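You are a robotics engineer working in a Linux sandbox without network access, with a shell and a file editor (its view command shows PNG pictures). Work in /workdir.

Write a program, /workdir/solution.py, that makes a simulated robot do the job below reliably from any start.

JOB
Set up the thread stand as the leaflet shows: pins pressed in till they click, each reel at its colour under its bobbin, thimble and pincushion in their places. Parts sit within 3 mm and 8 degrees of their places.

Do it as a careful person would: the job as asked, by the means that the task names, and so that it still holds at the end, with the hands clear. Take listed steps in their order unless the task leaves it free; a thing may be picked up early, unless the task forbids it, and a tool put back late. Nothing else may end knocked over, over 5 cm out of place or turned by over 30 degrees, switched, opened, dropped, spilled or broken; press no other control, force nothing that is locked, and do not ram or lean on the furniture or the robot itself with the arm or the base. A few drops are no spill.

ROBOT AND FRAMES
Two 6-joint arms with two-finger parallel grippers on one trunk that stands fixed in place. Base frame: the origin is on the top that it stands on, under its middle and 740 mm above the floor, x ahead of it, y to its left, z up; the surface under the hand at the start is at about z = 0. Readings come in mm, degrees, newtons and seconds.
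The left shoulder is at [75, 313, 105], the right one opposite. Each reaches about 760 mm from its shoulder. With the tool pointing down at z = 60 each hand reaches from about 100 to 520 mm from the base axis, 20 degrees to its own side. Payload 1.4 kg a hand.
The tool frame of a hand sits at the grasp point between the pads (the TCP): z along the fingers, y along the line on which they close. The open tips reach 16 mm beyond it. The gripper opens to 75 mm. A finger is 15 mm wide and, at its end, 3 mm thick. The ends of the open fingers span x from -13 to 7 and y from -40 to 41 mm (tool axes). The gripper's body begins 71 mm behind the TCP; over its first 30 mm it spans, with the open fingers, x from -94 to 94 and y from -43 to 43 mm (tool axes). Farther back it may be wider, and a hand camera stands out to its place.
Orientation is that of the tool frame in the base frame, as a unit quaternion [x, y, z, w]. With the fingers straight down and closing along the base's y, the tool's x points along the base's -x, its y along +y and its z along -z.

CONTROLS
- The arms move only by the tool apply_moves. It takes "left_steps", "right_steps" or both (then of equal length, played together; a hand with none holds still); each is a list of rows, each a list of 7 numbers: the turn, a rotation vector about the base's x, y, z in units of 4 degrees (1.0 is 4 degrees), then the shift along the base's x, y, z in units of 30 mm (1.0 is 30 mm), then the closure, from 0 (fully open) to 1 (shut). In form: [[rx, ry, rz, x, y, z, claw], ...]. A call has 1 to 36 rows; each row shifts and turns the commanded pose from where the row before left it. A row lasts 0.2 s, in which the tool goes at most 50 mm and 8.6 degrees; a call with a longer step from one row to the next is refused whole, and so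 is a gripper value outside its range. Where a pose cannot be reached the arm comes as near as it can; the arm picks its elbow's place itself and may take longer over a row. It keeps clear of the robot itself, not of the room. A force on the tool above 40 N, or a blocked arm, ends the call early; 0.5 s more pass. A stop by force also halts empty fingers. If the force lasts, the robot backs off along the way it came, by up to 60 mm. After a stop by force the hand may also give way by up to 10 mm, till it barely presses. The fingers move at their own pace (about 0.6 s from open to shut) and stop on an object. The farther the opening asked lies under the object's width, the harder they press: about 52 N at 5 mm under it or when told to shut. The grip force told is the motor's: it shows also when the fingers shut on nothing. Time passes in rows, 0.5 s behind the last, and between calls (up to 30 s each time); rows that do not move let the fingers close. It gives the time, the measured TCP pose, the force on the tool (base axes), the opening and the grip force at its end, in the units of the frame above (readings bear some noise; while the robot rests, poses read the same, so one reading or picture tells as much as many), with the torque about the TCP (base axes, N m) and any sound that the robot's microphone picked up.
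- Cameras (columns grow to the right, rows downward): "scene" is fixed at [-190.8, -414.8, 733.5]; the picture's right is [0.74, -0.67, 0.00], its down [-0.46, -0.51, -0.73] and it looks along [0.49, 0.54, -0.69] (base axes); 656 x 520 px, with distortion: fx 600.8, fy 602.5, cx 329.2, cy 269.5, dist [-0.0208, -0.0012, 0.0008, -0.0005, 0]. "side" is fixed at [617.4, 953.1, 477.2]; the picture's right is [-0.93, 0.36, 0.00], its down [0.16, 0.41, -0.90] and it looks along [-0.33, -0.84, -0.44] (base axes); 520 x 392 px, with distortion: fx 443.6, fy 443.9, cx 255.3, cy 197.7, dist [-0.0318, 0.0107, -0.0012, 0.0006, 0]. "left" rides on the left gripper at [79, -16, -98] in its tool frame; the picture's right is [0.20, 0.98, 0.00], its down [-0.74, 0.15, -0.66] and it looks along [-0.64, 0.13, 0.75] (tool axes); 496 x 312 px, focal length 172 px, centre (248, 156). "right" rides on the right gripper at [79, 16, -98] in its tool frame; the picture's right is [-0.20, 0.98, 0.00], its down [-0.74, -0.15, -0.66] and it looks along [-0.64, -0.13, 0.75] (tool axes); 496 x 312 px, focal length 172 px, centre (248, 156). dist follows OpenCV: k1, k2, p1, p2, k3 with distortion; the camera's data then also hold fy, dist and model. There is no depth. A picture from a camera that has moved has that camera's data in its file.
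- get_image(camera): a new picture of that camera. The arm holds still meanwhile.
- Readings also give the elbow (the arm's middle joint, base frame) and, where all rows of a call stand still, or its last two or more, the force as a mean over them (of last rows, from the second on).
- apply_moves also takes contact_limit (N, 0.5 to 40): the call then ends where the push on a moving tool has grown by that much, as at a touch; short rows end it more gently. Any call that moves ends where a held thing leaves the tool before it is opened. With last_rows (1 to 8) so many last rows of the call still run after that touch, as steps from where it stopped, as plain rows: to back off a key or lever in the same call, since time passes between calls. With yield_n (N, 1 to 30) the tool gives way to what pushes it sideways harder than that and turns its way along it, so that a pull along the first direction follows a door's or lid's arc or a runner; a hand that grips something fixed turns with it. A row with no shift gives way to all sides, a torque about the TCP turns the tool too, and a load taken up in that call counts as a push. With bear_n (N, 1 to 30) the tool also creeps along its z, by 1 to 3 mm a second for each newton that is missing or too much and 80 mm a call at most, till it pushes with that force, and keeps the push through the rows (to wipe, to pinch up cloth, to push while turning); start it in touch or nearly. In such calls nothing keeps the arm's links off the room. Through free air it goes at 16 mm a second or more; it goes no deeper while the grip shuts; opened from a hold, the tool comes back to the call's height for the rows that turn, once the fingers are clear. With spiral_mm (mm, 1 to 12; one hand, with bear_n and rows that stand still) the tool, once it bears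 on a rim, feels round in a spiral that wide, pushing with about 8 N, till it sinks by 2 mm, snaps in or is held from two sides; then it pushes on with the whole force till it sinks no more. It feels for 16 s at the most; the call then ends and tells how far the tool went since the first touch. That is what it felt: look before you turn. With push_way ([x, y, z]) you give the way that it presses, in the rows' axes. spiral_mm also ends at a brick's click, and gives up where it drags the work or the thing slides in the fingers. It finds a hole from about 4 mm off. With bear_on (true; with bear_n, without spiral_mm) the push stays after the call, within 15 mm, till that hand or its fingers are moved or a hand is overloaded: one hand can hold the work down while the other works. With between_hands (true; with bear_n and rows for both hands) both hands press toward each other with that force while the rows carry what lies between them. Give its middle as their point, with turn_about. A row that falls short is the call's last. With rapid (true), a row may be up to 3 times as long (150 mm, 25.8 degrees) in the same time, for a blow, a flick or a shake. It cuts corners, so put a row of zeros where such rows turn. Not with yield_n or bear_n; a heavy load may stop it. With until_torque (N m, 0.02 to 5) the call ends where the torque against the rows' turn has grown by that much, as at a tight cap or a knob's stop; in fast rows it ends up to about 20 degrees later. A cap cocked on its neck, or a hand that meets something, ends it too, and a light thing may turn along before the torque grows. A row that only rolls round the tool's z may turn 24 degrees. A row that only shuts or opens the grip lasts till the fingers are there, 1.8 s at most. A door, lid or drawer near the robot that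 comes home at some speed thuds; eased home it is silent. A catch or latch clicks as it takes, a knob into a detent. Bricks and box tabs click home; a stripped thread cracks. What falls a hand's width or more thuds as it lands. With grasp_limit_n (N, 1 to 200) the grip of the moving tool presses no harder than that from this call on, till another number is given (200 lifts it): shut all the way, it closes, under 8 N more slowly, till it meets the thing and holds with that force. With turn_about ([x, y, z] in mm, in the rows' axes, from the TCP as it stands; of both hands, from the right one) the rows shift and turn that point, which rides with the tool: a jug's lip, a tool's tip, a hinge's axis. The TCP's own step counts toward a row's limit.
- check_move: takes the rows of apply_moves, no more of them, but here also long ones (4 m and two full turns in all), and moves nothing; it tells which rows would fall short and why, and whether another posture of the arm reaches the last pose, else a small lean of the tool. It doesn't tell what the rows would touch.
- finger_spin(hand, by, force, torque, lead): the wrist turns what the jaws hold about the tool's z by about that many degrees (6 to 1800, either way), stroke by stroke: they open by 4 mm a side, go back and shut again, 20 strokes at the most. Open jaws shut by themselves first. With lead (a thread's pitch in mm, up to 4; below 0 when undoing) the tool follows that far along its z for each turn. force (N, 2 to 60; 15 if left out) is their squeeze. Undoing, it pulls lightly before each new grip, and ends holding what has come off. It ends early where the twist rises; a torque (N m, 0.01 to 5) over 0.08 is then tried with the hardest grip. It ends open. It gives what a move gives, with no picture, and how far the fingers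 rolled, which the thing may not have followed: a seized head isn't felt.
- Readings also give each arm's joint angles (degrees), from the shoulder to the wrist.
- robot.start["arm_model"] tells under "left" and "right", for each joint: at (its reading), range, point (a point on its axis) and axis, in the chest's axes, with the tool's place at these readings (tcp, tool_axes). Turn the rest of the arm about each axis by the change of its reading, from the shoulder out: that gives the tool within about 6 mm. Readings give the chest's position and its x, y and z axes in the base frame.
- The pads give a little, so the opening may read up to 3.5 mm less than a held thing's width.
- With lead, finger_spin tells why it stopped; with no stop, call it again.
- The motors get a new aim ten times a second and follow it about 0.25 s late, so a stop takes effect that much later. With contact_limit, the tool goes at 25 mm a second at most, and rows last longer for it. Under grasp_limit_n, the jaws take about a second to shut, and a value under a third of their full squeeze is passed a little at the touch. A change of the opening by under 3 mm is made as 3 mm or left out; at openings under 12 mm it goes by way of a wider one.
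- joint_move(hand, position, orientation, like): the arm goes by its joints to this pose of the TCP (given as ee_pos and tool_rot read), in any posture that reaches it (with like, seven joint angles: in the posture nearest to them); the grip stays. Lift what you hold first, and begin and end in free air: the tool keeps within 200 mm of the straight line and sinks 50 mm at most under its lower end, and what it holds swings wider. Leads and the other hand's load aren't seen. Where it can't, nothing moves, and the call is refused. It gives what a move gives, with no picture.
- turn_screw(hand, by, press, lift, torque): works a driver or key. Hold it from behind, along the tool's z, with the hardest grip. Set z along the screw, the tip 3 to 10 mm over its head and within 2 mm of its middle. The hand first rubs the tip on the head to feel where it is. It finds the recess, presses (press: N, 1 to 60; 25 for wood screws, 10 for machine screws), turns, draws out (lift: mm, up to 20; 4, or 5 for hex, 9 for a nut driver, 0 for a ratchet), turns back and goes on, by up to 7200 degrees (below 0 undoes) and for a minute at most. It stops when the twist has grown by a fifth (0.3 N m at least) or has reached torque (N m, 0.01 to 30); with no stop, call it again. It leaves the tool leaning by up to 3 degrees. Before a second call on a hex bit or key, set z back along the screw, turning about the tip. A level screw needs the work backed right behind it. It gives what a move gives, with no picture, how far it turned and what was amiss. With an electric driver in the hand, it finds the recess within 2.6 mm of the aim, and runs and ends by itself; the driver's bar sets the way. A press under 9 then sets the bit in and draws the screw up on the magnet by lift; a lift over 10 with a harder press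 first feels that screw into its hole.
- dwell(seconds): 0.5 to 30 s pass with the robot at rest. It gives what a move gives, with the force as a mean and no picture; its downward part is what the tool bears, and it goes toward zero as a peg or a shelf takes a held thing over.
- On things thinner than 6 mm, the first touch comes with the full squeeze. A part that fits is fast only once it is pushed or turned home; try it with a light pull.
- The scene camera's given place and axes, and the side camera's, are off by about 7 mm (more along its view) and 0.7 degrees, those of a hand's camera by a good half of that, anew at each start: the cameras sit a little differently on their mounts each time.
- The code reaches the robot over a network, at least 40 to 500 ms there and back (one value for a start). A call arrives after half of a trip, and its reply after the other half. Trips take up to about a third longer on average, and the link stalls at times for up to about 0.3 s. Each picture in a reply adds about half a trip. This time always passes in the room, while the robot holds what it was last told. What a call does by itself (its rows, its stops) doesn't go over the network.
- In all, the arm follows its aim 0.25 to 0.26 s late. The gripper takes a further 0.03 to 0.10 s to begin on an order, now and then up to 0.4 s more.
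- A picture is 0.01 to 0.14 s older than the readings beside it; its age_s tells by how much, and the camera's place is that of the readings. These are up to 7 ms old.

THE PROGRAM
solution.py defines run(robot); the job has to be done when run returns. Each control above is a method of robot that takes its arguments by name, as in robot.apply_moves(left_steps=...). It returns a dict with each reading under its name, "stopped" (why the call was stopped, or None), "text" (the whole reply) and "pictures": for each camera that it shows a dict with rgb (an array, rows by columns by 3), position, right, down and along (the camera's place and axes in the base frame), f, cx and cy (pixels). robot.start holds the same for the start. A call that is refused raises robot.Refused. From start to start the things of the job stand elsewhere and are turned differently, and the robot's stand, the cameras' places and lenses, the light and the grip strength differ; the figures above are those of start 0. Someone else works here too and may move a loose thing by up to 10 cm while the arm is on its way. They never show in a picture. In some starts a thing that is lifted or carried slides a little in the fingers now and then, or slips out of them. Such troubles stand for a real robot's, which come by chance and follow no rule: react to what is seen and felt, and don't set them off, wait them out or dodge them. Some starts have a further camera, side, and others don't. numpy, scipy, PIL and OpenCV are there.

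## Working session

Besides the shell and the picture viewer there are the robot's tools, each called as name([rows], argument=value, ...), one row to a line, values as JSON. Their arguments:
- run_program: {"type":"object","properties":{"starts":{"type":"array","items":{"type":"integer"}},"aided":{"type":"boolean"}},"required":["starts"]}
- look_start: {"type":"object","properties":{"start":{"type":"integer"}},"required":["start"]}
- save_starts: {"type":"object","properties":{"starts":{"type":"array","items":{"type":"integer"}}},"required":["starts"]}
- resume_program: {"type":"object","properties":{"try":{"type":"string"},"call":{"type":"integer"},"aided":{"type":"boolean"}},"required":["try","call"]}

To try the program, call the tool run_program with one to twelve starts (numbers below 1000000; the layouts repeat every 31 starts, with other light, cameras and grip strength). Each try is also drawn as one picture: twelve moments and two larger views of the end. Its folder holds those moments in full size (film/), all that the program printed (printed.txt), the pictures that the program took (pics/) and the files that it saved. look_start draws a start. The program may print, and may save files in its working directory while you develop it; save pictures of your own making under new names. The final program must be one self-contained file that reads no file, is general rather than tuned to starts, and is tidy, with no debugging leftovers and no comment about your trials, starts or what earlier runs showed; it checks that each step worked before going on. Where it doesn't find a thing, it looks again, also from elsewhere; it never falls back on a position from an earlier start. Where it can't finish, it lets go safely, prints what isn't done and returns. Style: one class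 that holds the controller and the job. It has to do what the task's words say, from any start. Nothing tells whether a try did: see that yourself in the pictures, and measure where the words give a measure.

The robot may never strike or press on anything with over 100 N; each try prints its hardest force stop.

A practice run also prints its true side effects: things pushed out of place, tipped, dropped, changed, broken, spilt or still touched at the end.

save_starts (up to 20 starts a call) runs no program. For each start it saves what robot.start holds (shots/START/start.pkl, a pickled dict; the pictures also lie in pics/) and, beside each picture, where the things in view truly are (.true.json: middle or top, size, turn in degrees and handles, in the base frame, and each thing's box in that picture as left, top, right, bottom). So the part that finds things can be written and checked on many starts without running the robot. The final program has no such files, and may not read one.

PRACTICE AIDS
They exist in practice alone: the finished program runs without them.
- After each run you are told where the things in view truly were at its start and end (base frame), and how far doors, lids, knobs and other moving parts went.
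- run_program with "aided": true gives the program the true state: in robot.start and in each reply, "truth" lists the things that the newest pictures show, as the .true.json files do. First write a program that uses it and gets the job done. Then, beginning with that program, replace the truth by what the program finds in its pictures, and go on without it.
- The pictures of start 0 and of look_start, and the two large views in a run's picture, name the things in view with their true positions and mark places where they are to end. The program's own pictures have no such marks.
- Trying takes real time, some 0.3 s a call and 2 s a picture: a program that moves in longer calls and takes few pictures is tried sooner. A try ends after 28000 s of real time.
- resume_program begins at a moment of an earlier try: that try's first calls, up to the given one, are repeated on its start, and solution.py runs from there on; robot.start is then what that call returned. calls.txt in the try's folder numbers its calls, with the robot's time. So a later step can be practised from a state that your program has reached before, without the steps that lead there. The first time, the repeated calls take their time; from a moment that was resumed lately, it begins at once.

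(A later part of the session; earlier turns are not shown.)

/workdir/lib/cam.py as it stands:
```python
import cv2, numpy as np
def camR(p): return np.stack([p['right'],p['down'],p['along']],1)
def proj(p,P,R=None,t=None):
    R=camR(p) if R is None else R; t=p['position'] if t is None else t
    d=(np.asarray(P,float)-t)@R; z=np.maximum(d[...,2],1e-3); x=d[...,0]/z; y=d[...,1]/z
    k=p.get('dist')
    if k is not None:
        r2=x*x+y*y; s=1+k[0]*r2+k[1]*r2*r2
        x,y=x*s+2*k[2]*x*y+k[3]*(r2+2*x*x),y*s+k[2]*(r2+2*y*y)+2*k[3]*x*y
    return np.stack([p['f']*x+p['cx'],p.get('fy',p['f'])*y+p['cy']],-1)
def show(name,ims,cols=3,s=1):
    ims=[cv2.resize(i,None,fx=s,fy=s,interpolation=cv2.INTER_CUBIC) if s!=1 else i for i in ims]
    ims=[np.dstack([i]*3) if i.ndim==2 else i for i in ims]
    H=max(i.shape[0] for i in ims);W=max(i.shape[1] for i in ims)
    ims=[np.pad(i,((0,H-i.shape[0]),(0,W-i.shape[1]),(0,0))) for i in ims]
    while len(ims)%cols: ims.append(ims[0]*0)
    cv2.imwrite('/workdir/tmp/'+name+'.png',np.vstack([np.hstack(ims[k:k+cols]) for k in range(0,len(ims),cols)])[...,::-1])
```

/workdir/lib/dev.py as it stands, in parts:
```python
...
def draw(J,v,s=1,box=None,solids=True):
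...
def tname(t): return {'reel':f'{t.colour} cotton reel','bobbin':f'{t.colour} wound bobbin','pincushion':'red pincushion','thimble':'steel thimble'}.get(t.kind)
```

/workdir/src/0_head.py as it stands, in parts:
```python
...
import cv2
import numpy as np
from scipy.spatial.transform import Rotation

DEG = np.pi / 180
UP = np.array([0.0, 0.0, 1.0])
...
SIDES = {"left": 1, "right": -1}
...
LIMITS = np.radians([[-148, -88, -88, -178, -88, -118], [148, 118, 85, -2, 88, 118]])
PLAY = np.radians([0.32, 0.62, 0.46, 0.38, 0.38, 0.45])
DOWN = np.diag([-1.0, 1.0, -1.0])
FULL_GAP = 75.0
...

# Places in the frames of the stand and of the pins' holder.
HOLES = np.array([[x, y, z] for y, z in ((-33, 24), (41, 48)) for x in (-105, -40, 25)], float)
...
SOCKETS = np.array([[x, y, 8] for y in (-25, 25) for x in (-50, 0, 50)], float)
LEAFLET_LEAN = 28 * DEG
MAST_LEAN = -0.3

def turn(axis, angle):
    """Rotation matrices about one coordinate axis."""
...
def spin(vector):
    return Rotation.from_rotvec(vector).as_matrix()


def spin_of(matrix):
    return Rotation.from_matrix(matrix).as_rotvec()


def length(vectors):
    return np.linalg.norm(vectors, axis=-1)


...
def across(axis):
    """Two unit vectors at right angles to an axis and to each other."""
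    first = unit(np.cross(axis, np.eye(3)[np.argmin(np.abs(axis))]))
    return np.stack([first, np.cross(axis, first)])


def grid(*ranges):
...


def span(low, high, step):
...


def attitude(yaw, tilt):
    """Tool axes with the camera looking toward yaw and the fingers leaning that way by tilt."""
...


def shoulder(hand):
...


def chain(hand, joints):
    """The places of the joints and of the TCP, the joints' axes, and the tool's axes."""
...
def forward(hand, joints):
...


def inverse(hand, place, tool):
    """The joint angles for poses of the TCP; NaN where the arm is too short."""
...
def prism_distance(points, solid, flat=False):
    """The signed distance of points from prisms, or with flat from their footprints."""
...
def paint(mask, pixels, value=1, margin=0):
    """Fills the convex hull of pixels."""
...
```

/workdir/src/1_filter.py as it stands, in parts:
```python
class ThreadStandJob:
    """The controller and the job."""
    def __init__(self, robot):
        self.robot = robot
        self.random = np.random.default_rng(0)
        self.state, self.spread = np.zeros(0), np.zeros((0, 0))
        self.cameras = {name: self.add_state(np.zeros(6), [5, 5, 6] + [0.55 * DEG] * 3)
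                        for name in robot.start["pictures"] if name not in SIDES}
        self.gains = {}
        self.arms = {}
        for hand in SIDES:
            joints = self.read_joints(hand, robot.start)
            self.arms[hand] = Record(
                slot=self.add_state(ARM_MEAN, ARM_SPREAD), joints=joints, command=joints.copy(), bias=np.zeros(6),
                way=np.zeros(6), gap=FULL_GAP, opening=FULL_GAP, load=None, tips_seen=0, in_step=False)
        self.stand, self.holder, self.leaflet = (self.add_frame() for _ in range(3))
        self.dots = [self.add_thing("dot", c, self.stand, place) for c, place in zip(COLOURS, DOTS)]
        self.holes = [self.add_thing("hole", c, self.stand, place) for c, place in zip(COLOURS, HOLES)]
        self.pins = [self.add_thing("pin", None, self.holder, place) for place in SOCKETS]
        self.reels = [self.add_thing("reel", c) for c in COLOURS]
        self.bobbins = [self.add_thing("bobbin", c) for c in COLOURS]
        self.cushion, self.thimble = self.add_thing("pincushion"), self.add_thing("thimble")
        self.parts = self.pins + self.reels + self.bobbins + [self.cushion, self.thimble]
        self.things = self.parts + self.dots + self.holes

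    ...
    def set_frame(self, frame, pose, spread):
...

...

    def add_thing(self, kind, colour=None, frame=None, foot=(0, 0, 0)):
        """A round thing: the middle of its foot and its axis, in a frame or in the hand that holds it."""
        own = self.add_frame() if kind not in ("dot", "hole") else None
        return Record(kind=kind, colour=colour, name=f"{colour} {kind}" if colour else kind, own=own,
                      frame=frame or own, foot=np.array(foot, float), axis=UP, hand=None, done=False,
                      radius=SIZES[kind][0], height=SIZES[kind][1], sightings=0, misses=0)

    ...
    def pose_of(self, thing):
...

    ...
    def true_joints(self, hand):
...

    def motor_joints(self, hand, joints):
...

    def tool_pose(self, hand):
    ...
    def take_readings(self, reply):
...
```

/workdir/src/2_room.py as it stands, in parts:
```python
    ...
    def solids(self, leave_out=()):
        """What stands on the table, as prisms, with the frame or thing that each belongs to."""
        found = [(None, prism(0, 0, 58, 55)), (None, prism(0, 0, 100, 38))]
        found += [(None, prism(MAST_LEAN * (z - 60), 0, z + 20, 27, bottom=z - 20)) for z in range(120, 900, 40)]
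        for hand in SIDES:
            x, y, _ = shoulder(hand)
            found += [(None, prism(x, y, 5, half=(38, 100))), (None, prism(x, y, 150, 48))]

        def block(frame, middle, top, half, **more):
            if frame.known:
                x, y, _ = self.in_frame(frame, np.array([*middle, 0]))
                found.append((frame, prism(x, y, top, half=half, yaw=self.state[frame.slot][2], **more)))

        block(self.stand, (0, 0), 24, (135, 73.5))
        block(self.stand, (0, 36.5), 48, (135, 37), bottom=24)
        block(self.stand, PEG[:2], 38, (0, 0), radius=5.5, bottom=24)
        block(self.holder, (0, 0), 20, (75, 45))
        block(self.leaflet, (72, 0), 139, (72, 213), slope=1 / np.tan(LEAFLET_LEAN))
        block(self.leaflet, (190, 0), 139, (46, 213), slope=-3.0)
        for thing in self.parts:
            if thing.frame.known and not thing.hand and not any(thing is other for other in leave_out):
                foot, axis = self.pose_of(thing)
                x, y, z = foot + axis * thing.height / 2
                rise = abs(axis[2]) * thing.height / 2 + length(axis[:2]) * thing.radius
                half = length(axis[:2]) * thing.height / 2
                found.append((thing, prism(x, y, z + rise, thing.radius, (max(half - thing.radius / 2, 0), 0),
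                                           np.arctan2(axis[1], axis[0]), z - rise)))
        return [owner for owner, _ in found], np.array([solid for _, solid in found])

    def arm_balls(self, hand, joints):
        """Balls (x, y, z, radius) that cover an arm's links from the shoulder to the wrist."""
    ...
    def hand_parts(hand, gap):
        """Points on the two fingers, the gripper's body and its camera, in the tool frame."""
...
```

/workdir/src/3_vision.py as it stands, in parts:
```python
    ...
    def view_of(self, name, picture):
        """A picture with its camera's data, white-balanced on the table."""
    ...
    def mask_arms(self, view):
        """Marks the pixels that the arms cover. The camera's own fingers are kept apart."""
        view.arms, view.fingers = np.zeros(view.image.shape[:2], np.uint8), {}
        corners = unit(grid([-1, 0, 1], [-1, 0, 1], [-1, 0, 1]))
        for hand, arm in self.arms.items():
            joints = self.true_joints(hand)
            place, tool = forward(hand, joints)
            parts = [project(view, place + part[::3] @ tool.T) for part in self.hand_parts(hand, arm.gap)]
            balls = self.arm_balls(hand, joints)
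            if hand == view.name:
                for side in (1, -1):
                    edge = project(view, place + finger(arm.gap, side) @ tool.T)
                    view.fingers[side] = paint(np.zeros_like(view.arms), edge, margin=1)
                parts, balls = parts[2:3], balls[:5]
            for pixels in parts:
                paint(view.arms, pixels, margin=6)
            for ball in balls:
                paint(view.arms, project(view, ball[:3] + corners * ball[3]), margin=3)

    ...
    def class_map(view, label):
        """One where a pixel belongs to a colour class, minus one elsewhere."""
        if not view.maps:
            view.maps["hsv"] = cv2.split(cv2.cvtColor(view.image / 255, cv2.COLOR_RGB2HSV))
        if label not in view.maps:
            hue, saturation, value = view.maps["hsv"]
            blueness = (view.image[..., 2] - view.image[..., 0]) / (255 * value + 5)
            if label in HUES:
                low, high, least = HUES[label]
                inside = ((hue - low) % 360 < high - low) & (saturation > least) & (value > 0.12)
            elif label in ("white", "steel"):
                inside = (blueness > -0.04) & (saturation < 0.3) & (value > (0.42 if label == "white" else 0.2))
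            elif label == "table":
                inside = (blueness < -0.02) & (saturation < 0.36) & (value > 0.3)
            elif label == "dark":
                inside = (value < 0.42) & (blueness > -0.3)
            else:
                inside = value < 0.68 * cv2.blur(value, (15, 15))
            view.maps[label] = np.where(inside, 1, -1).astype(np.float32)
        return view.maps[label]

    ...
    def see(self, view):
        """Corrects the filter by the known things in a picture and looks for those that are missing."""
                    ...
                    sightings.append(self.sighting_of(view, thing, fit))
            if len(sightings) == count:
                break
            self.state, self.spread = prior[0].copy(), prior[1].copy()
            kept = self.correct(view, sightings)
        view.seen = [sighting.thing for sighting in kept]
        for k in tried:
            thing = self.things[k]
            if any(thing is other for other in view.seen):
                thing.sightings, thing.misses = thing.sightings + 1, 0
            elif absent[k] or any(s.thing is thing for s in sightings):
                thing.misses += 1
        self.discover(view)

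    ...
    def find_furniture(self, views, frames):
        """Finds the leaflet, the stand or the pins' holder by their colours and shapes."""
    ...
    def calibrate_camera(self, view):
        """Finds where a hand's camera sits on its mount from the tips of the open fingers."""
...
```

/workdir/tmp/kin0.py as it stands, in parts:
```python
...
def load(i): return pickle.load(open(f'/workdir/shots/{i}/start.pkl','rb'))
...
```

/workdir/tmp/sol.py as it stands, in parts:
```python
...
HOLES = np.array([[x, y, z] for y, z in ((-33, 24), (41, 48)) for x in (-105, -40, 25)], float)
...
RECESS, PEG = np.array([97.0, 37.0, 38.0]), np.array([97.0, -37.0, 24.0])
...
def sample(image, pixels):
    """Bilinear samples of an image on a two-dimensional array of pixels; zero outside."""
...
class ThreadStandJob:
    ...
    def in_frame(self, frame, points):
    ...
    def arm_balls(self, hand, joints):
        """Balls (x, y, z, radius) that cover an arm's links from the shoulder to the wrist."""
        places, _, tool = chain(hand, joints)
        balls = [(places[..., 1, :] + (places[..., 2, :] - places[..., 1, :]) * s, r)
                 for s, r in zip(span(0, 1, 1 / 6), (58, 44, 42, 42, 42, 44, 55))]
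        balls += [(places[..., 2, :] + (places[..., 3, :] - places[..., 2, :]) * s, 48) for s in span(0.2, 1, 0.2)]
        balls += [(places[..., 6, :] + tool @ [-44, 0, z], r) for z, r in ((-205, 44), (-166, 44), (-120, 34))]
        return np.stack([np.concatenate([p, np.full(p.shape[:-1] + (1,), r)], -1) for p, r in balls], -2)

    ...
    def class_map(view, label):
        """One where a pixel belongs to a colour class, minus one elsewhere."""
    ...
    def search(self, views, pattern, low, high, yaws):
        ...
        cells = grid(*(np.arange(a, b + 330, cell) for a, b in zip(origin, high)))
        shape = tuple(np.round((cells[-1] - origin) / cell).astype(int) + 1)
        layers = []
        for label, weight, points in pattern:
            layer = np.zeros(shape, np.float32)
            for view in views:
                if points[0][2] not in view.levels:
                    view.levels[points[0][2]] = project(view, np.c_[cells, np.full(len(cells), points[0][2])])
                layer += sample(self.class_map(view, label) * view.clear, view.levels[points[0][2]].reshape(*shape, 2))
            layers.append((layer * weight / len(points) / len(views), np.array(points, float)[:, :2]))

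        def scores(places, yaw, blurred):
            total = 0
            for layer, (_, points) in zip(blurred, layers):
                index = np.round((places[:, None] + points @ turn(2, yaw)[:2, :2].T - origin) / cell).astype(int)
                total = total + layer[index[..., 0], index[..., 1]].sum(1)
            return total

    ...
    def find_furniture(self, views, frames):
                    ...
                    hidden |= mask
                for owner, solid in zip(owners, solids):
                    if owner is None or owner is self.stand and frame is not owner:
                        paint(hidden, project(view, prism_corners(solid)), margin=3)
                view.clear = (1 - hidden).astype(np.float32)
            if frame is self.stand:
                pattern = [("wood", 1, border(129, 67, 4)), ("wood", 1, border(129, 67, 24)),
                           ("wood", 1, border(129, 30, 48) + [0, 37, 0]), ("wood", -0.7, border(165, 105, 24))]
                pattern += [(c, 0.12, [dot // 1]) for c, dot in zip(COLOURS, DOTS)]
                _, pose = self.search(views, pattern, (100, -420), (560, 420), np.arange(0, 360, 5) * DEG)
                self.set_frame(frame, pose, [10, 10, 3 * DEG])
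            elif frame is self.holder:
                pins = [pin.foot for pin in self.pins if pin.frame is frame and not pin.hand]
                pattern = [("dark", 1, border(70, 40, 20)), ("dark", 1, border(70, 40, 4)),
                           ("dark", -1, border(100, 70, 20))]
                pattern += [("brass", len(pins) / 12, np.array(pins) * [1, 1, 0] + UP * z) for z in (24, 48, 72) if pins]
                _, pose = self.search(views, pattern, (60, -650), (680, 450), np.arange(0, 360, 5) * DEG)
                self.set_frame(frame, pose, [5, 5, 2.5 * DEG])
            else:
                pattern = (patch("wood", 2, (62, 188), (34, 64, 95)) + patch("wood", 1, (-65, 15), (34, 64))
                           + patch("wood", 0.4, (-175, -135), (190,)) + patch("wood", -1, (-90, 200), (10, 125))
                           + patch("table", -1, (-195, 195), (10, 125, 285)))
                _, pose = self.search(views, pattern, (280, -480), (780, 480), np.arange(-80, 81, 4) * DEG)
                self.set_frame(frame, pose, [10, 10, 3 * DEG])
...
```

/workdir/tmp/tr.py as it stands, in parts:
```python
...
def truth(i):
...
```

```bash
cd /workdir
python - <<'E'
import re
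def sub(f,a,b,n=1):
    s=open(f).read();assert s.count(a)>=1,(f,a);open(f,'w').write(s.replace(a,b) if n==0 else s.replace(a,b,n))
sub('src/1_filter.py','''        return Record(kind=kind, colour=colour, name=f"{colour} {kind}" if colour else kind, own=own,''','''        return Record(name=name or f"{colour or 'the'} {kind}", kind=kind, colour=colour, own=own,''')
sub('src/1_filter.py','frame=None, foot=(0, 0, 0)):','frame=None, foot=(0, 0, 0), name=None):')
sub('src/1_filter.py','''[self.add_thing("pin", None, self.holder, place) for place in SOCKETS]''','''[self.add_thing("pin", None, self.holder, place, f"pin {k + 1}") for k, place in enumerate(SOCKETS)]''')
sub('src/2_room.py','not any(thing is other for other in leave_out)','thing not in leave_out')
sub('src/3_vision.py','if any(thing is other for other in view.seen):','if thing in view.seen:')
sub('src/3_vision.py','(blueness > -0.04) & (saturation < 0.3) & (value > (0.42 if label == "white" else 0.2))','(blueness > -0.105) & (saturation < 0.3) & (value > (0.5 if label == "white" else 0.2))')
sub('src/3_vision.py','(blueness < -0.02) & (saturation < 0.36)','(blueness < -0.09) & (saturation < 0.36)')
sub('src/3_vision.py','paint(view.arms, pixels, margin=6)','paint(view.arms, pixels, margin=0 if hand == view.name else 5)')
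sub('src/0_head.py','MAST_LEAN = -0.3','MAST_LEAN = -0.33')
sub('src/0_head.py','import numpy as np\n','import numpy as np\nfrom scipy.sparse.csgraph import dijkstra\n')
sub('src/0_head.py','''# Places in the frames''','''# How a thing is taken: its width between the pads, and how far over its foot the fingers end.
GRIPS = {"pin": (5, 46), "reel": (29, 19), "bobbin": (21, 2.5), "pincushion": (41, 14), "thimble": (18, 5)}
YAWS, TILTS = np.arange(0, 360, 7.5) * DEG, np.arange(-45, 66, 5) * DEG

# Places in the frames''')
E
cat >> src/2_room.py <<'E'
    def clearance(self, hand, joints, gap, solids, floor=None, load=None, coarse=False):
        """How far an arm, in each of several postures, stays from the table, the solids and the robot."""
        parts = self.hand_parts(hand, gap)
        finger_points = len(parts[0]) + len(parts[1])
        if load:
            rings = grid(span(0, load.height, 6), np.arange(8) * np.pi / 4)
            parts.append(load.foot + rings[:, :1] * load.axis
                         + load.radius * np.c_[np.cos(rings[:, 1]), np.sin(rings[:, 1])] @ across(load.axis))
        places, _, tool = chain(hand, joints)
        local = np.concatenate(parts)[::2 if coarse else 1]
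        points = places[:, 6, None] + local @ np.swapaxes(tool, 1, 2)
        if floor is not None:
            tips = points[:, :finger_points, 2]
            tips[(tips > floor + 1) & (tips < floor + 10)] = floor + 10
        least = np.minimum(points[..., 2].min(1), 40)
        balls = self.arm_balls(hand, joints)
        other = next(name for name in SIDES if name != hand)
        far_place, far_tool = self.tool_pose(other)
        far = np.r_[self.arm_balls(other, self.true_joints(other)), [[*far_place + far_tool @ [-20, 0, -55], 105]]]
        hand_ball = np.c_[places[:, 6] + tool @ [-20, 0, -55], np.full(len(joints), 105)]
        moving = np.concatenate([balls[:, 3:], hand_ball[:, None]], 1)[:, :, None]
        least = np.minimum(least, (length(moving[..., :3] - far[:, :3]) - moving[..., 3] - far[:, 3]).min((1, 2)))
        for ball in np.swapaxes(balls[:, :5], 0, 1):
            close = length(ball[:, :3] - hand_ball[:, :3]) < 230
            apart = length(points[close, ::2] - ball[close, None, :3]).min(1) - ball[close, 3]
            least[close] = np.minimum(least[close], apart)
        low, high = points.min(1), points.max(1)
        for solid in solids:
            extent, top = np.hypot(solid[3], solid[4]) + solid[5] + 30, solid[7] + abs(solid[8]) * solid[3]
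            close = ((low[:, :2] < solid[:2] + extent) & (high[:, :2] > solid[:2] - extent)).all(1)
            close &= (low[:, 2] < top + 30) & (high[:, 2] > solid[6] - 30)
            if close.any():
                least[close] = np.minimum(least[close], prism_distance(points[close], solid).min(1))
        links = balls[:, 5:]
        tall = solids[solids[:, 7] + np.abs(solids[:, 8]) * solids[:, 3] > (links[..., 2] - links[..., 3]).min() - 30]
        return np.minimum(least, (prism_distance(links[..., None, :3], tall) - links[..., 3:]).min((1, 2)))

    def leeway(self, hand, joints):
        """How far postures are from the ends of the joints, a straight elbow and a wrist over the shoulder."""
        valid = np.isfinite(joints).all(-1)
        joints = np.nan_to_num(joints)
        motors = self.motor_joints(hand, joints) + self.arms[hand].bias
        margin = np.minimum(np.minimum(motors - LIMITS[0], LIMITS[1] - motors).min(-1), motors[..., 2] + 62 * DEG)
        wrist = chain(hand, motors)[0][..., 4, :2] - shoulder(hand)[:2]
        out = wrist[..., 0] * np.cos(motors[..., 0]) + wrist[..., 1] * np.sin(motors[..., 0])
        return np.where(valid & (out > 70), margin, -1.0)

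    # ---------------------------------------------------------------- plans

    def route(self, hand, goal, margin=16):
        """The postures of a short way to a goal posture that keeps clear of everything, or None."""
        arm, solids, start = self.arms[hand], self.solids()[1], self.true_joints(hand)
        gap = arm.gap if arm.load else max(arm.gap, arm.opening)
        ends = np.array([start, goal])
        end_places, tight = forward(hand, ends)[0], self.clearance(hand, ends, gap, solids, None, arm.load, True)

        def free(joints):
            away = length(forward(hand, joints)[0][:, None] - end_places)
            needed = np.minimum(margin, (tight - 1.5 + 0.15 * away).min(1))
            return ((self.clearance(hand, joints, gap, solids, None, arm.load, True) >= needed)
                    & (self.leeway(hand, joints) > min(DEG, self.leeway(hand, ends).min() - DEG)))

        steps = np.abs(goal - start).max() / (1.5 * DEG)
        if free(np.linspace(start, goal, int(steps) + 3)).all():
            return ends
        lifts = np.zeros((11, 6))
        lifts[:, 1:4] = np.radians([[-6, 0, 0], [-12, 0, 0], [-20, 0, 0], [-30, 0, 0], [0, -10, 0], [0, -22, 0],
                                    [-14, 10, 0], [-28, 18, 0], [-42, 22, 0], [8, -20, 8], [0, -12, -14]])
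        shares = self.random.uniform(-0.15, 1.15, (90, 6))
        spread = start + shares * (goal - start)
        spread[:, 0] += self.random.normal(0, 12 * DEG, 90)
        spread[:, 1:4] = self.random.uniform(np.radians([-45, -35, -40]), np.radians([15, 25, -7]), (90, 3))
        nodes = np.r_[start + lifts, goal + lifts, spread]
        nodes = np.r_[ends, nodes[free(nodes)]]
        costs = length((nodes[:, None] - nodes) * [1, 1.2, 1.2, 0.7, 0.6, 0.4]) + 0.15
        costs[0, 1] = costs[1, 0] = 0
        checked = set()
        for _ in range(250):
            before = dijkstra(costs, indices=0, return_predecessors=True)[1]
            if before[1] < 0:
                break
            way = [1]
            while way[0]:
                way.insert(0, before[way[0]])
            for a, b in zip(way, way[1:]):
                if (a, b) not in checked:
                    steps = np.abs(nodes[b] - nodes[a]).max() / (1.5 * DEG)
                    if not free(np.linspace(nodes[a], nodes[b], int(steps) + 3)).all():
                        costs[a, b] = costs[b, a] = 0
                        break
                    checked.add((a, b))
            else:
                return nodes[way]
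        return None

    @staticmethod
    def holds(thing):
        """For each tilt, the tool's axes with the thing upright, and the thing's foot in the tool frame."""
        tools = attitude(0, TILTS)
        up = tools[:, 2]
        pad = np.c_[-3 + 6 * np.clip(TILTS / (40 * DEG), -1, 1), np.zeros_like(TILTS), np.full(len(TILTS), 11)]
        lowest = np.minimum(up @ [7, 0, 16], up @ [-13, 0, 16])
        return tools, pad - up * (GRIPS[thing.kind][1] + (pad * up).sum(1) - lowest)[:, None]

    def stances(self, hand, thing, holds, foot, rise, gap, leave_out=()):
        """The cost of each hold and yaw for having a thing upright at a place, and for lifting it off."""
        tools = turn(2, YAWS) @ holds[0][:, None]
        places = foot - (tools @ holds[1][:, None, :, None])[..., 0]
        low, high = inverse(hand, places, tools), inverse(hand, places + rise * UP, tools)
        leeway = np.minimum(self.leeway(hand, low), self.leeway(hand, high))
        good, cost = leeway > 2.5 * DEG, np.full(leeway.shape, np.inf)
        if good.any():
            solids = self.solids([thing, *leave_out])[1]
            clear = np.minimum(self.clearance(hand, low[good], gap, solids, foot[2]),
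                               self.clearance(hand, high[good], gap, solids, foot[2]))
            cost[good] = (np.where(clear > 1.5, np.maximum(10 - clear, 0) ** 2 / 6, np.inf)
                          + np.maximum(7 - leeway[good] / DEG, 0) ** 2 / 12
                          + (low[good, 4] / (45 * DEG)) ** 2 + (low[good, 5] / (110 * DEG)) ** 2
                          + (np.maximum(-low[good, 2] - 30 * DEG, 0) / (25 * DEG)) ** 2)
        return cost, tools

E
cat > src/4_motion.py <<'E'
    # ---------------------------------------------------------------- moves

    def rows_for(self, hand, path):
        """The rows that lead through true postures, allowing for the joints' errors, droop and play."""
        arm = self.arms[hand]
        motors = self.motor_joints(hand, np.asarray(path))
        commands, reached, way = [arm.command], arm.joints.copy(), np.zeros(6)
        for target in motors:
            moving = np.abs(target - reached) > 0.07 * DEG
            way, reached = np.where(moving, np.sign(target - reached), way), np.where(moving, target, reached)
            commands.append(np.clip(np.where(moving, target + arm.bias + PLAY * way, commands[-1]),
                                    LIMITS[0] + 0.5 * DEG, LIMITS[1] - 0.5 * DEG))
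        places, tools = forward(hand, np.array(commands))
        turns, shifts = spin_of(tools[1:] @ np.swapaxes(tools[:-1], 1, 2)), np.diff(places, axis=0)
        rows = np.c_[turns / (4 * DEG), shifts / 30, np.full(len(shifts), 1 - arm.opening / FULL_GAP)]
        return rows, np.array(commands[1:]), way

    def drive(self, hand, path, touching=False, **options):
        """Leads an arm through true postures, one a row. False if it was stopped or fell short."""
        arm = self.arms[hand]
        rows, commands, way = self.rows_for(hand, path)
        for first in range(0, len(rows), 36):
            self.reply = self.take_readings(
                self.robot.apply_moves(**{f"{hand}_steps": rows[first:first + 36].tolist()}, **options))
            arm.command = commands[first:first + 36][-1]
            if self.reply["stopped"] or "out of reach" in self.reply["text"]:
                arm.command, arm.in_step = arm.joints + arm.bias, False
                return False
        if not touching:
            arm.bias = arm.bias + 0.5 * np.abs(way) * np.clip(arm.command - arm.joints - PLAY * way - arm.bias,
                                                              -1.5 * DEG, 1.5 * DEG)
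        return True

    def get_in_step(self, hand):
        """Tells the arm where it is as an absolute pose, so that its commanded pose is known again."""
        arm = self.arms[hand]
        command = np.clip(arm.joints + arm.bias, LIMITS[0] + DEG, LIMITS[1] - DEG)
        place, tool = forward(hand, command)
        try:
            self.take_readings(self.robot.joint_move(hand=hand, position=place.tolist(),
                                                     orientation=Rotation.from_matrix(tool).as_quat().tolist()))
        except self.robot.Refused:
            return
        arm.command, arm.in_step = command, True

    def travel(self, hand, goal):
        """Takes an arm through free air to a posture."""
        for margin in (16, 9, 4):
            way = self.route(hand, goal, margin)
            if way is not None:
                break
        else:
            return False
        path = []
        for a, b in zip(way, way[1:]):
            places = forward(hand, np.linspace(a, b, 9))[0]
            count = max(length(np.diff(places, axis=0)).sum() / 26, np.abs(b - a).sum() / (5 * DEG))
            shares = np.linspace(0, 1, int(count) + 5)[1:]
            path += list(a + (shares - 0.45 * np.sin(2 * np.pi * shares) / (2 * np.pi))[:, None] * (b - a))
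        return self.drive(hand, path)

    def glide(self, hand, place, tool, pace=5.0, **options):
        """Moves the TCP along a straight line, by pace a row."""
        start, axes = self.tool_pose(hand)
        twist = spin_of(tool @ axes.T)
        shares = np.linspace(0, 1, int(max(length(place - start) / pace, length(twist) / (2 * DEG))) + 2)[1:, None]
        path = inverse(hand, start + shares * (place - start), spin(shares * twist) @ axes)
        return bool(np.isfinite(path).all()) and self.drive(hand, path, **options)

    def trim(self, hand, point, place, tool, tolerance):
        """Brings a point of the tool to where a pose would put it, by moving as few joints as will do."""
        goal = place + tool @ point
        for attempt in range(7):
            joints = self.true_joints(hand)
            places, axes, now = chain(hand, joints)
            here = places[6] + now @ point
            weights = np.array([1, 1, 0.5, 25, 25, 6])
            miss = np.r_[goal - here, spin_of(tool @ now.T)] * weights
            if length(miss) < tolerance or attempt == 6:
                break
            slope = np.r_[np.cross(axes, here - places[:6]).T, axes.T] * weights[:, None]
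            options = []
            for used in itertools.product((0, 1), repeat=6):
                step = np.linalg.lstsq(np.r_[slope * used, 8 * np.eye(6)], np.r_[miss, np.zeros(6)], rcond=None)[0]
                step[np.abs(step) < 0.08 * DEG] = 0
                jerk = ((slope * JERK * (step != 0)) ** 2).sum()
                options.append((length(miss - slope @ step) ** 2 + 0.5 * jerk, step))
            step = min(options, key=lambda option: option[0])[1]
            if not step.any() or not self.drive(hand, [joints + step] * 2):
                break
        return length(miss)

    def set_gap(self, hand, gap, **options):
        arm = self.arms[hand]
        arm.opening = float(np.clip(gap, 0, FULL_GAP))
        rows = [[0] * 6 + [1 - arm.opening / FULL_GAP]] * 3
        self.reply = self.take_readings(self.robot.apply_moves(**{f"{hand}_steps": rows}, **options))

    def look(self, name):
        """Takes a picture and learns from it."""
        view = self.view_of(name, self.robot.get_image(camera=name)["pictures"][name])
        arm = self.arms.get(name)
        if arm and arm.tips_seen < 3 and arm.gap > 60 and not arm.load:
            self.calibrate_camera(view)
            self.mask_arms(view)
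        self.see(view)
        if arm and arm.load:
            self.see_load(view, arm.load)
        return view

E
sed -i 's/^DOWN = np.diag/JERK = np.radians([0.05, 0.1, 0.13, 0.18, 0.18, 0.18])\nDOWN = np.diag/' src/0_head.py
cat > tmp/t3.py <<'E'
import sys;sys.path[:0]=['/workdir/lib']
from dev import *
def world(i):
    s=pickle.load(open(f'/workdir/shots/{i}/start.pkl','rb'))
    J=ThreadStandJob(Record(start=s));T={t['name']:t for t in truth(i)}
    V=[J.view_of(n,s['pictures'][n]) for n in J.cameras]
    st=T['thread stand'];J.set_frame(J.stand,[*st['centre'][:2],st['yaw']*DEG],[1,1,.01])
    J.find_furniture(V,[J.leaflet,J.holder])
    p=T.get('brass reel pin');pe=min(length(J.pose_of(q)[0][:2]-p['centre'][:2]) for q in J.pins) if p else -1
    for t in J.parts[6:]:
        if tname(t) in T: J.set_frame(t.own,[*T[tname(t)]['centre'][:2],0],[1,1,.01])
    for h,a in J.arms.items(): a.joints=np.radians([95*SIDES[h],-25,10,-10,0,0])
    return J,pe,V
if __name__=='__main__':
  ims=[]
  for i in range(31):
    t0=time.time();J,pe,V=world(i);out=[];ims.append(draw(J,V[0]))
    pickle.dump(J.__dict__,open(f'/workdir/tmp/world{i}.pkl','wb'))
    print(i,round(pe),(J.state[J.leaflet.slot]/[1,1,DEG]).round(),end=' | ')
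  for k in range(2): show('ab'[k],[cv2.resize(m,(400,317),interpolation=cv2.INTER_AREA) for m in ims[16*k:16*k+16]],4)
E
python tmp/t3.py
```

```text
0 7 [554. 142.   6.] | 1 10 [558. 140.  -2.] | 2 10 [494. 212. -12.] | 3 16 [482. 262.  -4.] | 4 22 [522.  52.  -6.] | 5 18 [492.  14. -51.] | 6 15 [478.  60.   1.] | 7 410 [550.  40.  -7.] | 8 8 [554. 182.   1.] | 9 7 [474. -44. -10.] | 10 8 [ 506. -108.    4.] | 11 10 [552. 280.  -4.] | 12 13 [520.  76.   5.] | 13 422 [520. 174.  -6.] | 14 7 [540. 148.   1.] | 15 302 [ 538. -108.    5.] | 16 28 [526.   4.  -5.] | 17 299 [ 524. -314.   -5.] | 18 35 [544. 318.  14.] | 19 17 [496. 222.  -3.] | 20 396 [482. 254.   0.] | 21 363 [417.  50.   4.] | 22 4 [480. 224.  -1.] | 23 1 [ 530. -262.   13.] | 24 323 [532. 242. -15.] | 25 1 [526. 156.   2.] | 26 3 [ 504. -286.    4.] | 27 17 [514. 236.   5.] | 28 16 [510. 274.  -4.] | 29 7 [582. -38.  43.] | 30 462 [717. 150.  58.] | 
```

View /workdir/tmp/a.png

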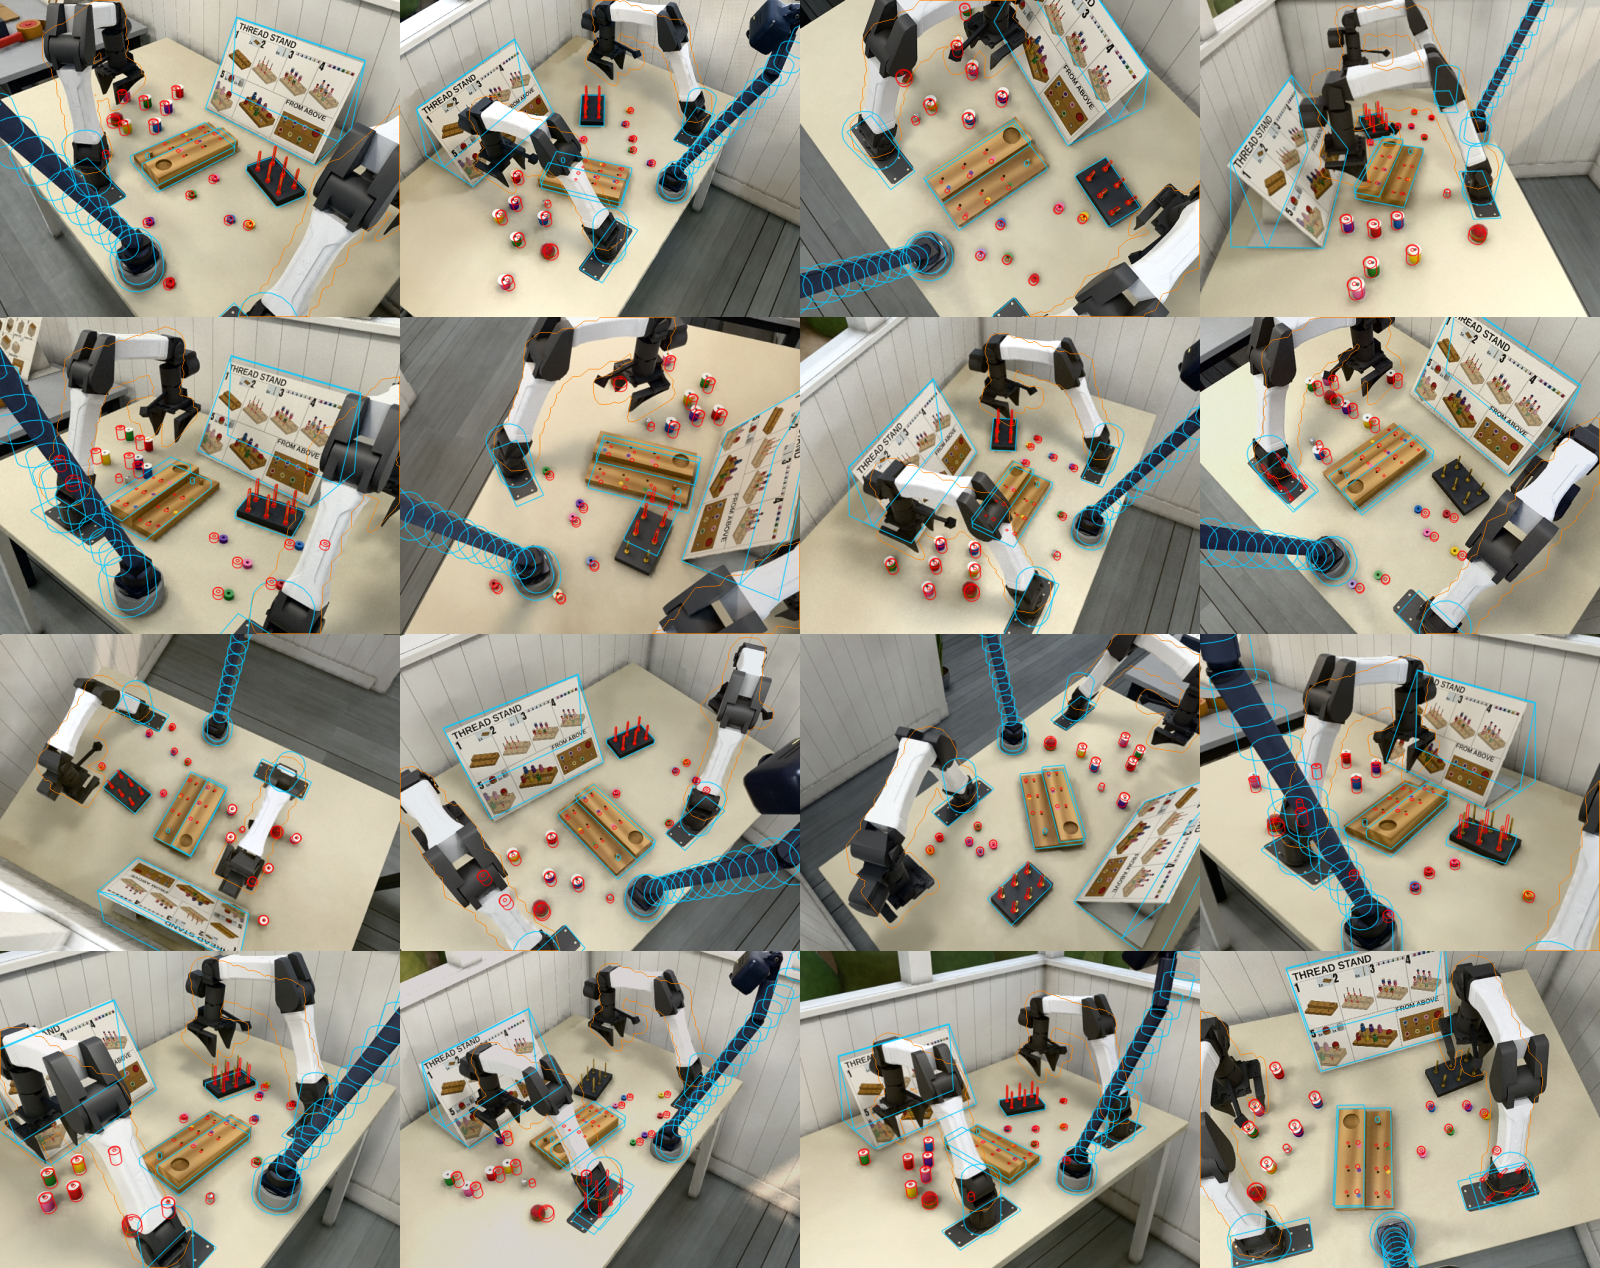

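```bash
cd /workdir; cat > tmp/t4.py <<'E'
from t3 import *
ims=[]
for i in (7,13,15,17):
    J,pe,V=world(i)
    for v in V[:1]:
        im=np.clip(v.image,0,255).astype(np.uint8)//2
        im[J.class_map(v,'dark')>0]=(0,0,255);im[J.class_map(v,'brass')>0]=(255,255,0);im[v.clear<.5,0]=160
        ims.append(im[::1,::1])
    print(i,len(V))
show('a',ims,4,.6)
E
python tmp/t4.py
```

```text
7 2
13 2
15 2
17 2
```

View /workdir/tmp/a.png

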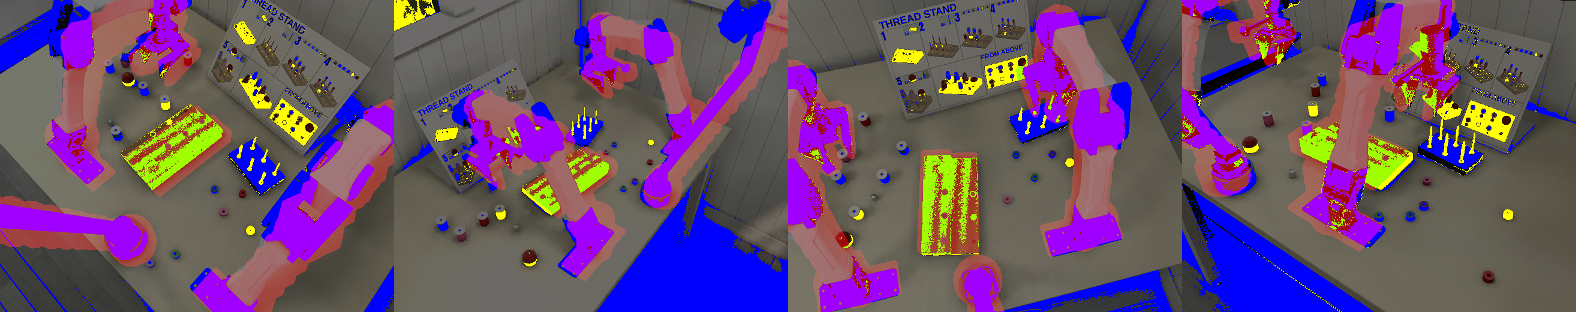

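```bash
cd /workdir
cat > lib/ed.py <<'E'
def sub(f,a,b):
    f='/workdir/src/'+[n for n in sorted(__import__('os').listdir('/workdir/src')) if n.startswith(str(f))][0]
    s=open(f).read();assert s.count(a)==1,(f,s.count(a),a);open(f,'w').write(s.replace(a,b))
def between(f,a,b,new):
    f='/workdir/src/'+[n for n in sorted(__import__('os').listdir('/workdir/src')) if n.startswith(str(f))][0]
    s=open(f).read();i=s.index(a);j=s.index(b,i+len(a)) if b else len(s);open(f,'w').write(s[:i]+new+s[j:])
E
PYTHONPATH=lib python - <<'E'
from ed import *
sub(3,'''                layer += sample(self.class_map(view, label) * view.clear, view.levels[points[0][2]].reshape(*shape, 2))
''','''                votes = self.class_map(view, label) * view.clear
                if label not in ("wood", "dark", "table"):
                    votes = cv2.dilate(np.maximum(votes, 0), np.ones((3, 3)))
                layer += sample(votes, view.levels[points[0][2]].reshape(*shape, 2))
''')
sub(3,'(c, 0.12, [dot // 1])','(c, 0.25, [dot // 1])')
sub(3,'len(pins) / 12','len(pins) / 9')
sub(2,'(58, 44, 42, 42, 42, 44, 55)','(58, 44, 42, 42, 42, 55, 70)')
E
python tmp/t3.py
cat > tmp/t5.py <<'E'
import sys;sys.path[:0]=['/workdir/lib']
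from dev import *
def load(i):
    J=ThreadStandJob.__new__(ThreadStandJob);J.__dict__=pickle.load(open(f'/workdir/tmp/world{i}.pkl','rb'));return J
if __name__=='__main__':
  for i in map(int,sys.argv[1:]):
    J=load(i);out='';t0=time.time()
    jobs=[(p,HOLES[k]-12*UP,22,22,24) for k,p in enumerate(J.pins)]+[(p,HOLES[k]+2*UP,35,72,46) for k,p in enumerate(J.reels)]+[(p,HOLES[k]+44*UP,25,30,37) for k,p in enumerate(J.bobbins)]+[(J.cushion,RECESS,35,20,56),(J.thimble,PEG,30,24,34)]
    for n,(t,dst,r0,r1,gap) in enumerate(jobs):
        if n%6==0: out+=' |'
        if not t.frame.known: out+=' ?'
        else:
            H=J.holds(t);res={}
            for h in SIDES:
                a=J.stances(h,t,H,J.pose_of(t)[0],r0,gap)[0].min(1)+((TILTS/DEG-10)/25)**2;b=J.stances(h,t,H,J.in_frame(J.stand,dst),r1,gap-4)[0].min(1)
                res[h]=((a+b).min(),a.min(),b.min(),TILTS[(a+b).argmin()]/DEG)
            h=min(res,key=lambda h:res[h][0])
            if np.isfinite(res[h][0]): out+=' %s%d'%(h[0],round(res[h][3]))+('!' if res[h][0]>10 else '')
            else: out+=' '+('X' if min(r[1] for r in res.values())==np.inf else 'Y' if min(r[2] for r in res.values())==np.inf else '~')
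        t.frame,t.foot=J.stand,dst
    print(i,out,flush=True)
E
time (python tmp/t5.py $(seq 0 15) > tmp/o1 & python tmp/t5.py $(seq 16 30) > tmp/o2; wait); cat tmp/o1 tmp/o2
```

```text
0 5 [554. 142.   6.] | 1 9 [558. 140.  -2.] | 2 11 [494. 212. -12.] | 3 7 [482. 262.  -4.] | 4 23 [516.  52.  -8.] | 5 18 [492.  14. -51.] | 6 17 [478.  60.   1.] | 7 23 [550.  40.  -7.] | 8 5 [554. 182.   1.] | 9 5 [474. -44. -10.] | 10 7 [ 506. -108.    4.] | 11 10 [552. 280.  -4.] | 12 9 [522.  76.   4.] | 13 21 [520. 174.  -6.] | 14 7 [540. 150.   0.] | 15 6 [ 538. -108.    5.] | 16 27 [526.   4.  -5.] | 17 5 [ 524. -314.   -5.] | 18 34 [544. 318.  14.] | 19 17 [496. 222.  -3.] | 20 29 [482. 254.   0.] | 21 16 [417.  50.   4.] | 22 7 [480. 224.  -1.] | 23 1 [ 530. -262.   13.] | 24 8 [532. 242. -15.] | 25 2 [526. 156.   2.] | 26 5 [ 504. -286.    4.] | 27 14 [514. 236.   5.] | 28 6 [510. 274.  -4.] | 29 9 [582. -38.  43.] | 30 8 [717. 150.  58.] | 
Still running in the background as job /tmp/bash_jobs.1000/ba38dd82ecf2 (pid 2320).
```

```bash
cd /workdir; cat tmp/o1 tmp/o2; top -bn1 | head -12; env | grep -i thread
```

```text
0  | l10 l15 l20 l20 l25 r30 | l10 l10 l5 l10 l10 l10 | ~ l10 l10 l10 l10 l10 | l10 l-5
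1  | r10 r10 r15 r20 r20 r25 | l10 l10 l10 l10 l10 l10 | l10 r10 l10 l20 l10 l10 | l5 l10
2  | r10 r10 r10 r20 r10 r15 | l10 l10 l10 l10 l10 l10 | r10 r10 l10 l10 l10 l15 | l10 l0
3  | l10 l20 r25 l15 l25 r30 | l10 l10 l10 l10 l10 l10 | l20 l20 l10 l10 l10 l10 | l5 l-25
4  | r15 r15 r20 l20 l25 l35 | l10 l10 l10 l15 l10 l10 | r15 r15 l20 l40 l10 l10 | l10 l10
5  | l10 l10 l10 l10 l10 l10 | l40 l30 l50 l10 l25 l40 | l45 r40 l-25 l10 l10 l10 | l10 l10
6  | r10 r10 r10 r20 r10 r10 | l10 l5 l10 l10 l10 l15 | r10 r10 r25 r20 r-15 r10 | l10 l5
7  | l15 l20 r20 r20 r15 r10 | l20 l5 l5 l15 l10 l10 | l20 r25 l20 l10 r35 l10 | l10 l5
8  | r10 r10 r10 r10 r15 r25 | l10 l10 l20 l10 l10 l10 | r10 r10 l10 l10 r-20 l10 | l10 l10
9  | r10 r10 r10 r10 r10 r10 | r10 l10 l10 r10 r15 l15 | r10 r10 r-30 r10 r10 r10 | l10 r5
10  | r10 r10 r10 r10 r10 r10 | l10 r10 l30 l10 l15 l25 | r10 r10 r-5 r5 r10 r10 | r10 r15
11  | l10 l10 l15 l10 l15 l20 | l10 l10 l10 l15 l10 l10 | l10 l20 l5 l10 l-25 l10 | l10 l10
12  | r10 r10 r10 r10 r10 r10 | l15 l10 l10 l15 l10 l10 | r-25 r10 l10 r10 r10 r10 | l10 l5
13  | r10 r10 r25 r10 r10 r20 | l10 l10 l10 X l10 l10 | r10 r-10 l10 l10 l-10 l10 | l5 l10
16  | r20 r10 r10 r10 r10 r10 | l20 l10 l10 r20 l20 l-15 | r20 r10 r5 r15 r10 l10 | l-20 l10
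17  | r10 r10 r10 r10 r10 r10 | r35 r10 l25 r10 r10 r10 | r10 r10 r-35 r10 r10 r10 | l10 r10
18  | l10 l15 r20 l15 l20 l30 | l5 l10 l10 l10 l10 l10 | l20 l10 l10 l10 l10 l10 | l10 l-10
19  | l10 l15 l15 l20 l25 r25 | l10 l10 l20 l10 l10 l10 | l25 l10 l10 l10 l10 l10 | l5 l10
20  | l10 l10 l10 l15 l10 l10 | l5 l5 l10 l10 l10 l10 | ? l10 l45 l10 l10 l20 | l10 l-30
21  | r10 l10 l15 r10 r15 r25 | l10 l10 l10 l10 l10 l10 | r10 r20 l10 r10 l10 l10 | l5 l-25
22  | l10 l10 l15 l10 l10 l20 | l5 l5 l10 l10 l10 l10 | l-20 l30 l10 l10 l5 l15 | l10 l10
23  | r10 r10 r10 r10 r10 r10 | r10 l20 l15 r10 r10 r20 | r10 r10 r10 r10 r0 r10 | r10 r10
24  | l10 l10 l15 l10 l15 l20 | l20 l10 l15 l10 l10 l10 | l10 l10 l10 l10 l10 l-5 | l10 l10
25  | l15 l25 l35 l20 r25 r25 | l10 l10 l10 l10 l10 l10 | l20 l30 l10 l10 l10 l10 | l10 X
26  | r10 r10 r10 r10 r10 r10 | r25 r10 l25 r10 r10 r20 | r10 r10 r10 r10 r10 r20 | r5 r10
27  | l10 l15 l20 l15 l20 l25 | l20 l10 l25 l10 l10 l10 | l25 l10 l10 l10 l40 l10 | l10 l0
28  | r40 r30 r20 l40 l30 l20 | l10 l10 l10 l10 l10 l10 | l10 l15 l10 l10 l10 l10 | l10 l-25
29  | r15 r20 r30 r20 r30 r35 | r10 r10 r-45 r10 r15 r10 | r15 r40 r10 r10 r10 r10 | r10 r-5
30  | r25 r15 r10 l35 r30 r25 | l10 l10 l5 l10 l10 l15 | l20 r15 r10 l10 l15 l10 | l-20 l10
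top - 00:04:02 up  1:00,  0 users,  load average: 1.64, 1.73, 1.05
Tasks: 84 total, 2 running, 82 sleep, 0 d-sleep, 0 stopped, 0 zombie
%Cpu(s): 36.6 us, 17.1 sy,  0.0 ni, 46.3 id,  0.0 wa,  0.0 hi,  0.0 si,  0.0 st 
MiB Mem :   3984.7 total,   3504.6 free,    444.1 used,    256.2 buff/cache     
MiB Swap:      0.0 total,      0.0 free,      0.0 used.   3540.6 avail Mem 

  PID USER      PR  NI    VIRT    RES    SHR S  %CPU  %MEM     TIME+ COMMAND
 2331 agent     20   0  549100 153672  47292 R  98.9   3.8   8:16.91 python3.13
    1 root      10 -10   65700  13276  10072 S   4.9   0.3   0:13.10 process_a+
 2235 root      20   0       0      0      0 I   4.9   0.0   0:03.86 kdamond.0
    2 root      20   0       0      0      0 S   0.0   0.0   0:00.00 kthreadd
    3 root      20   0       0      0      0 S   0.0   0.0   0:00.00 pool_work+
```

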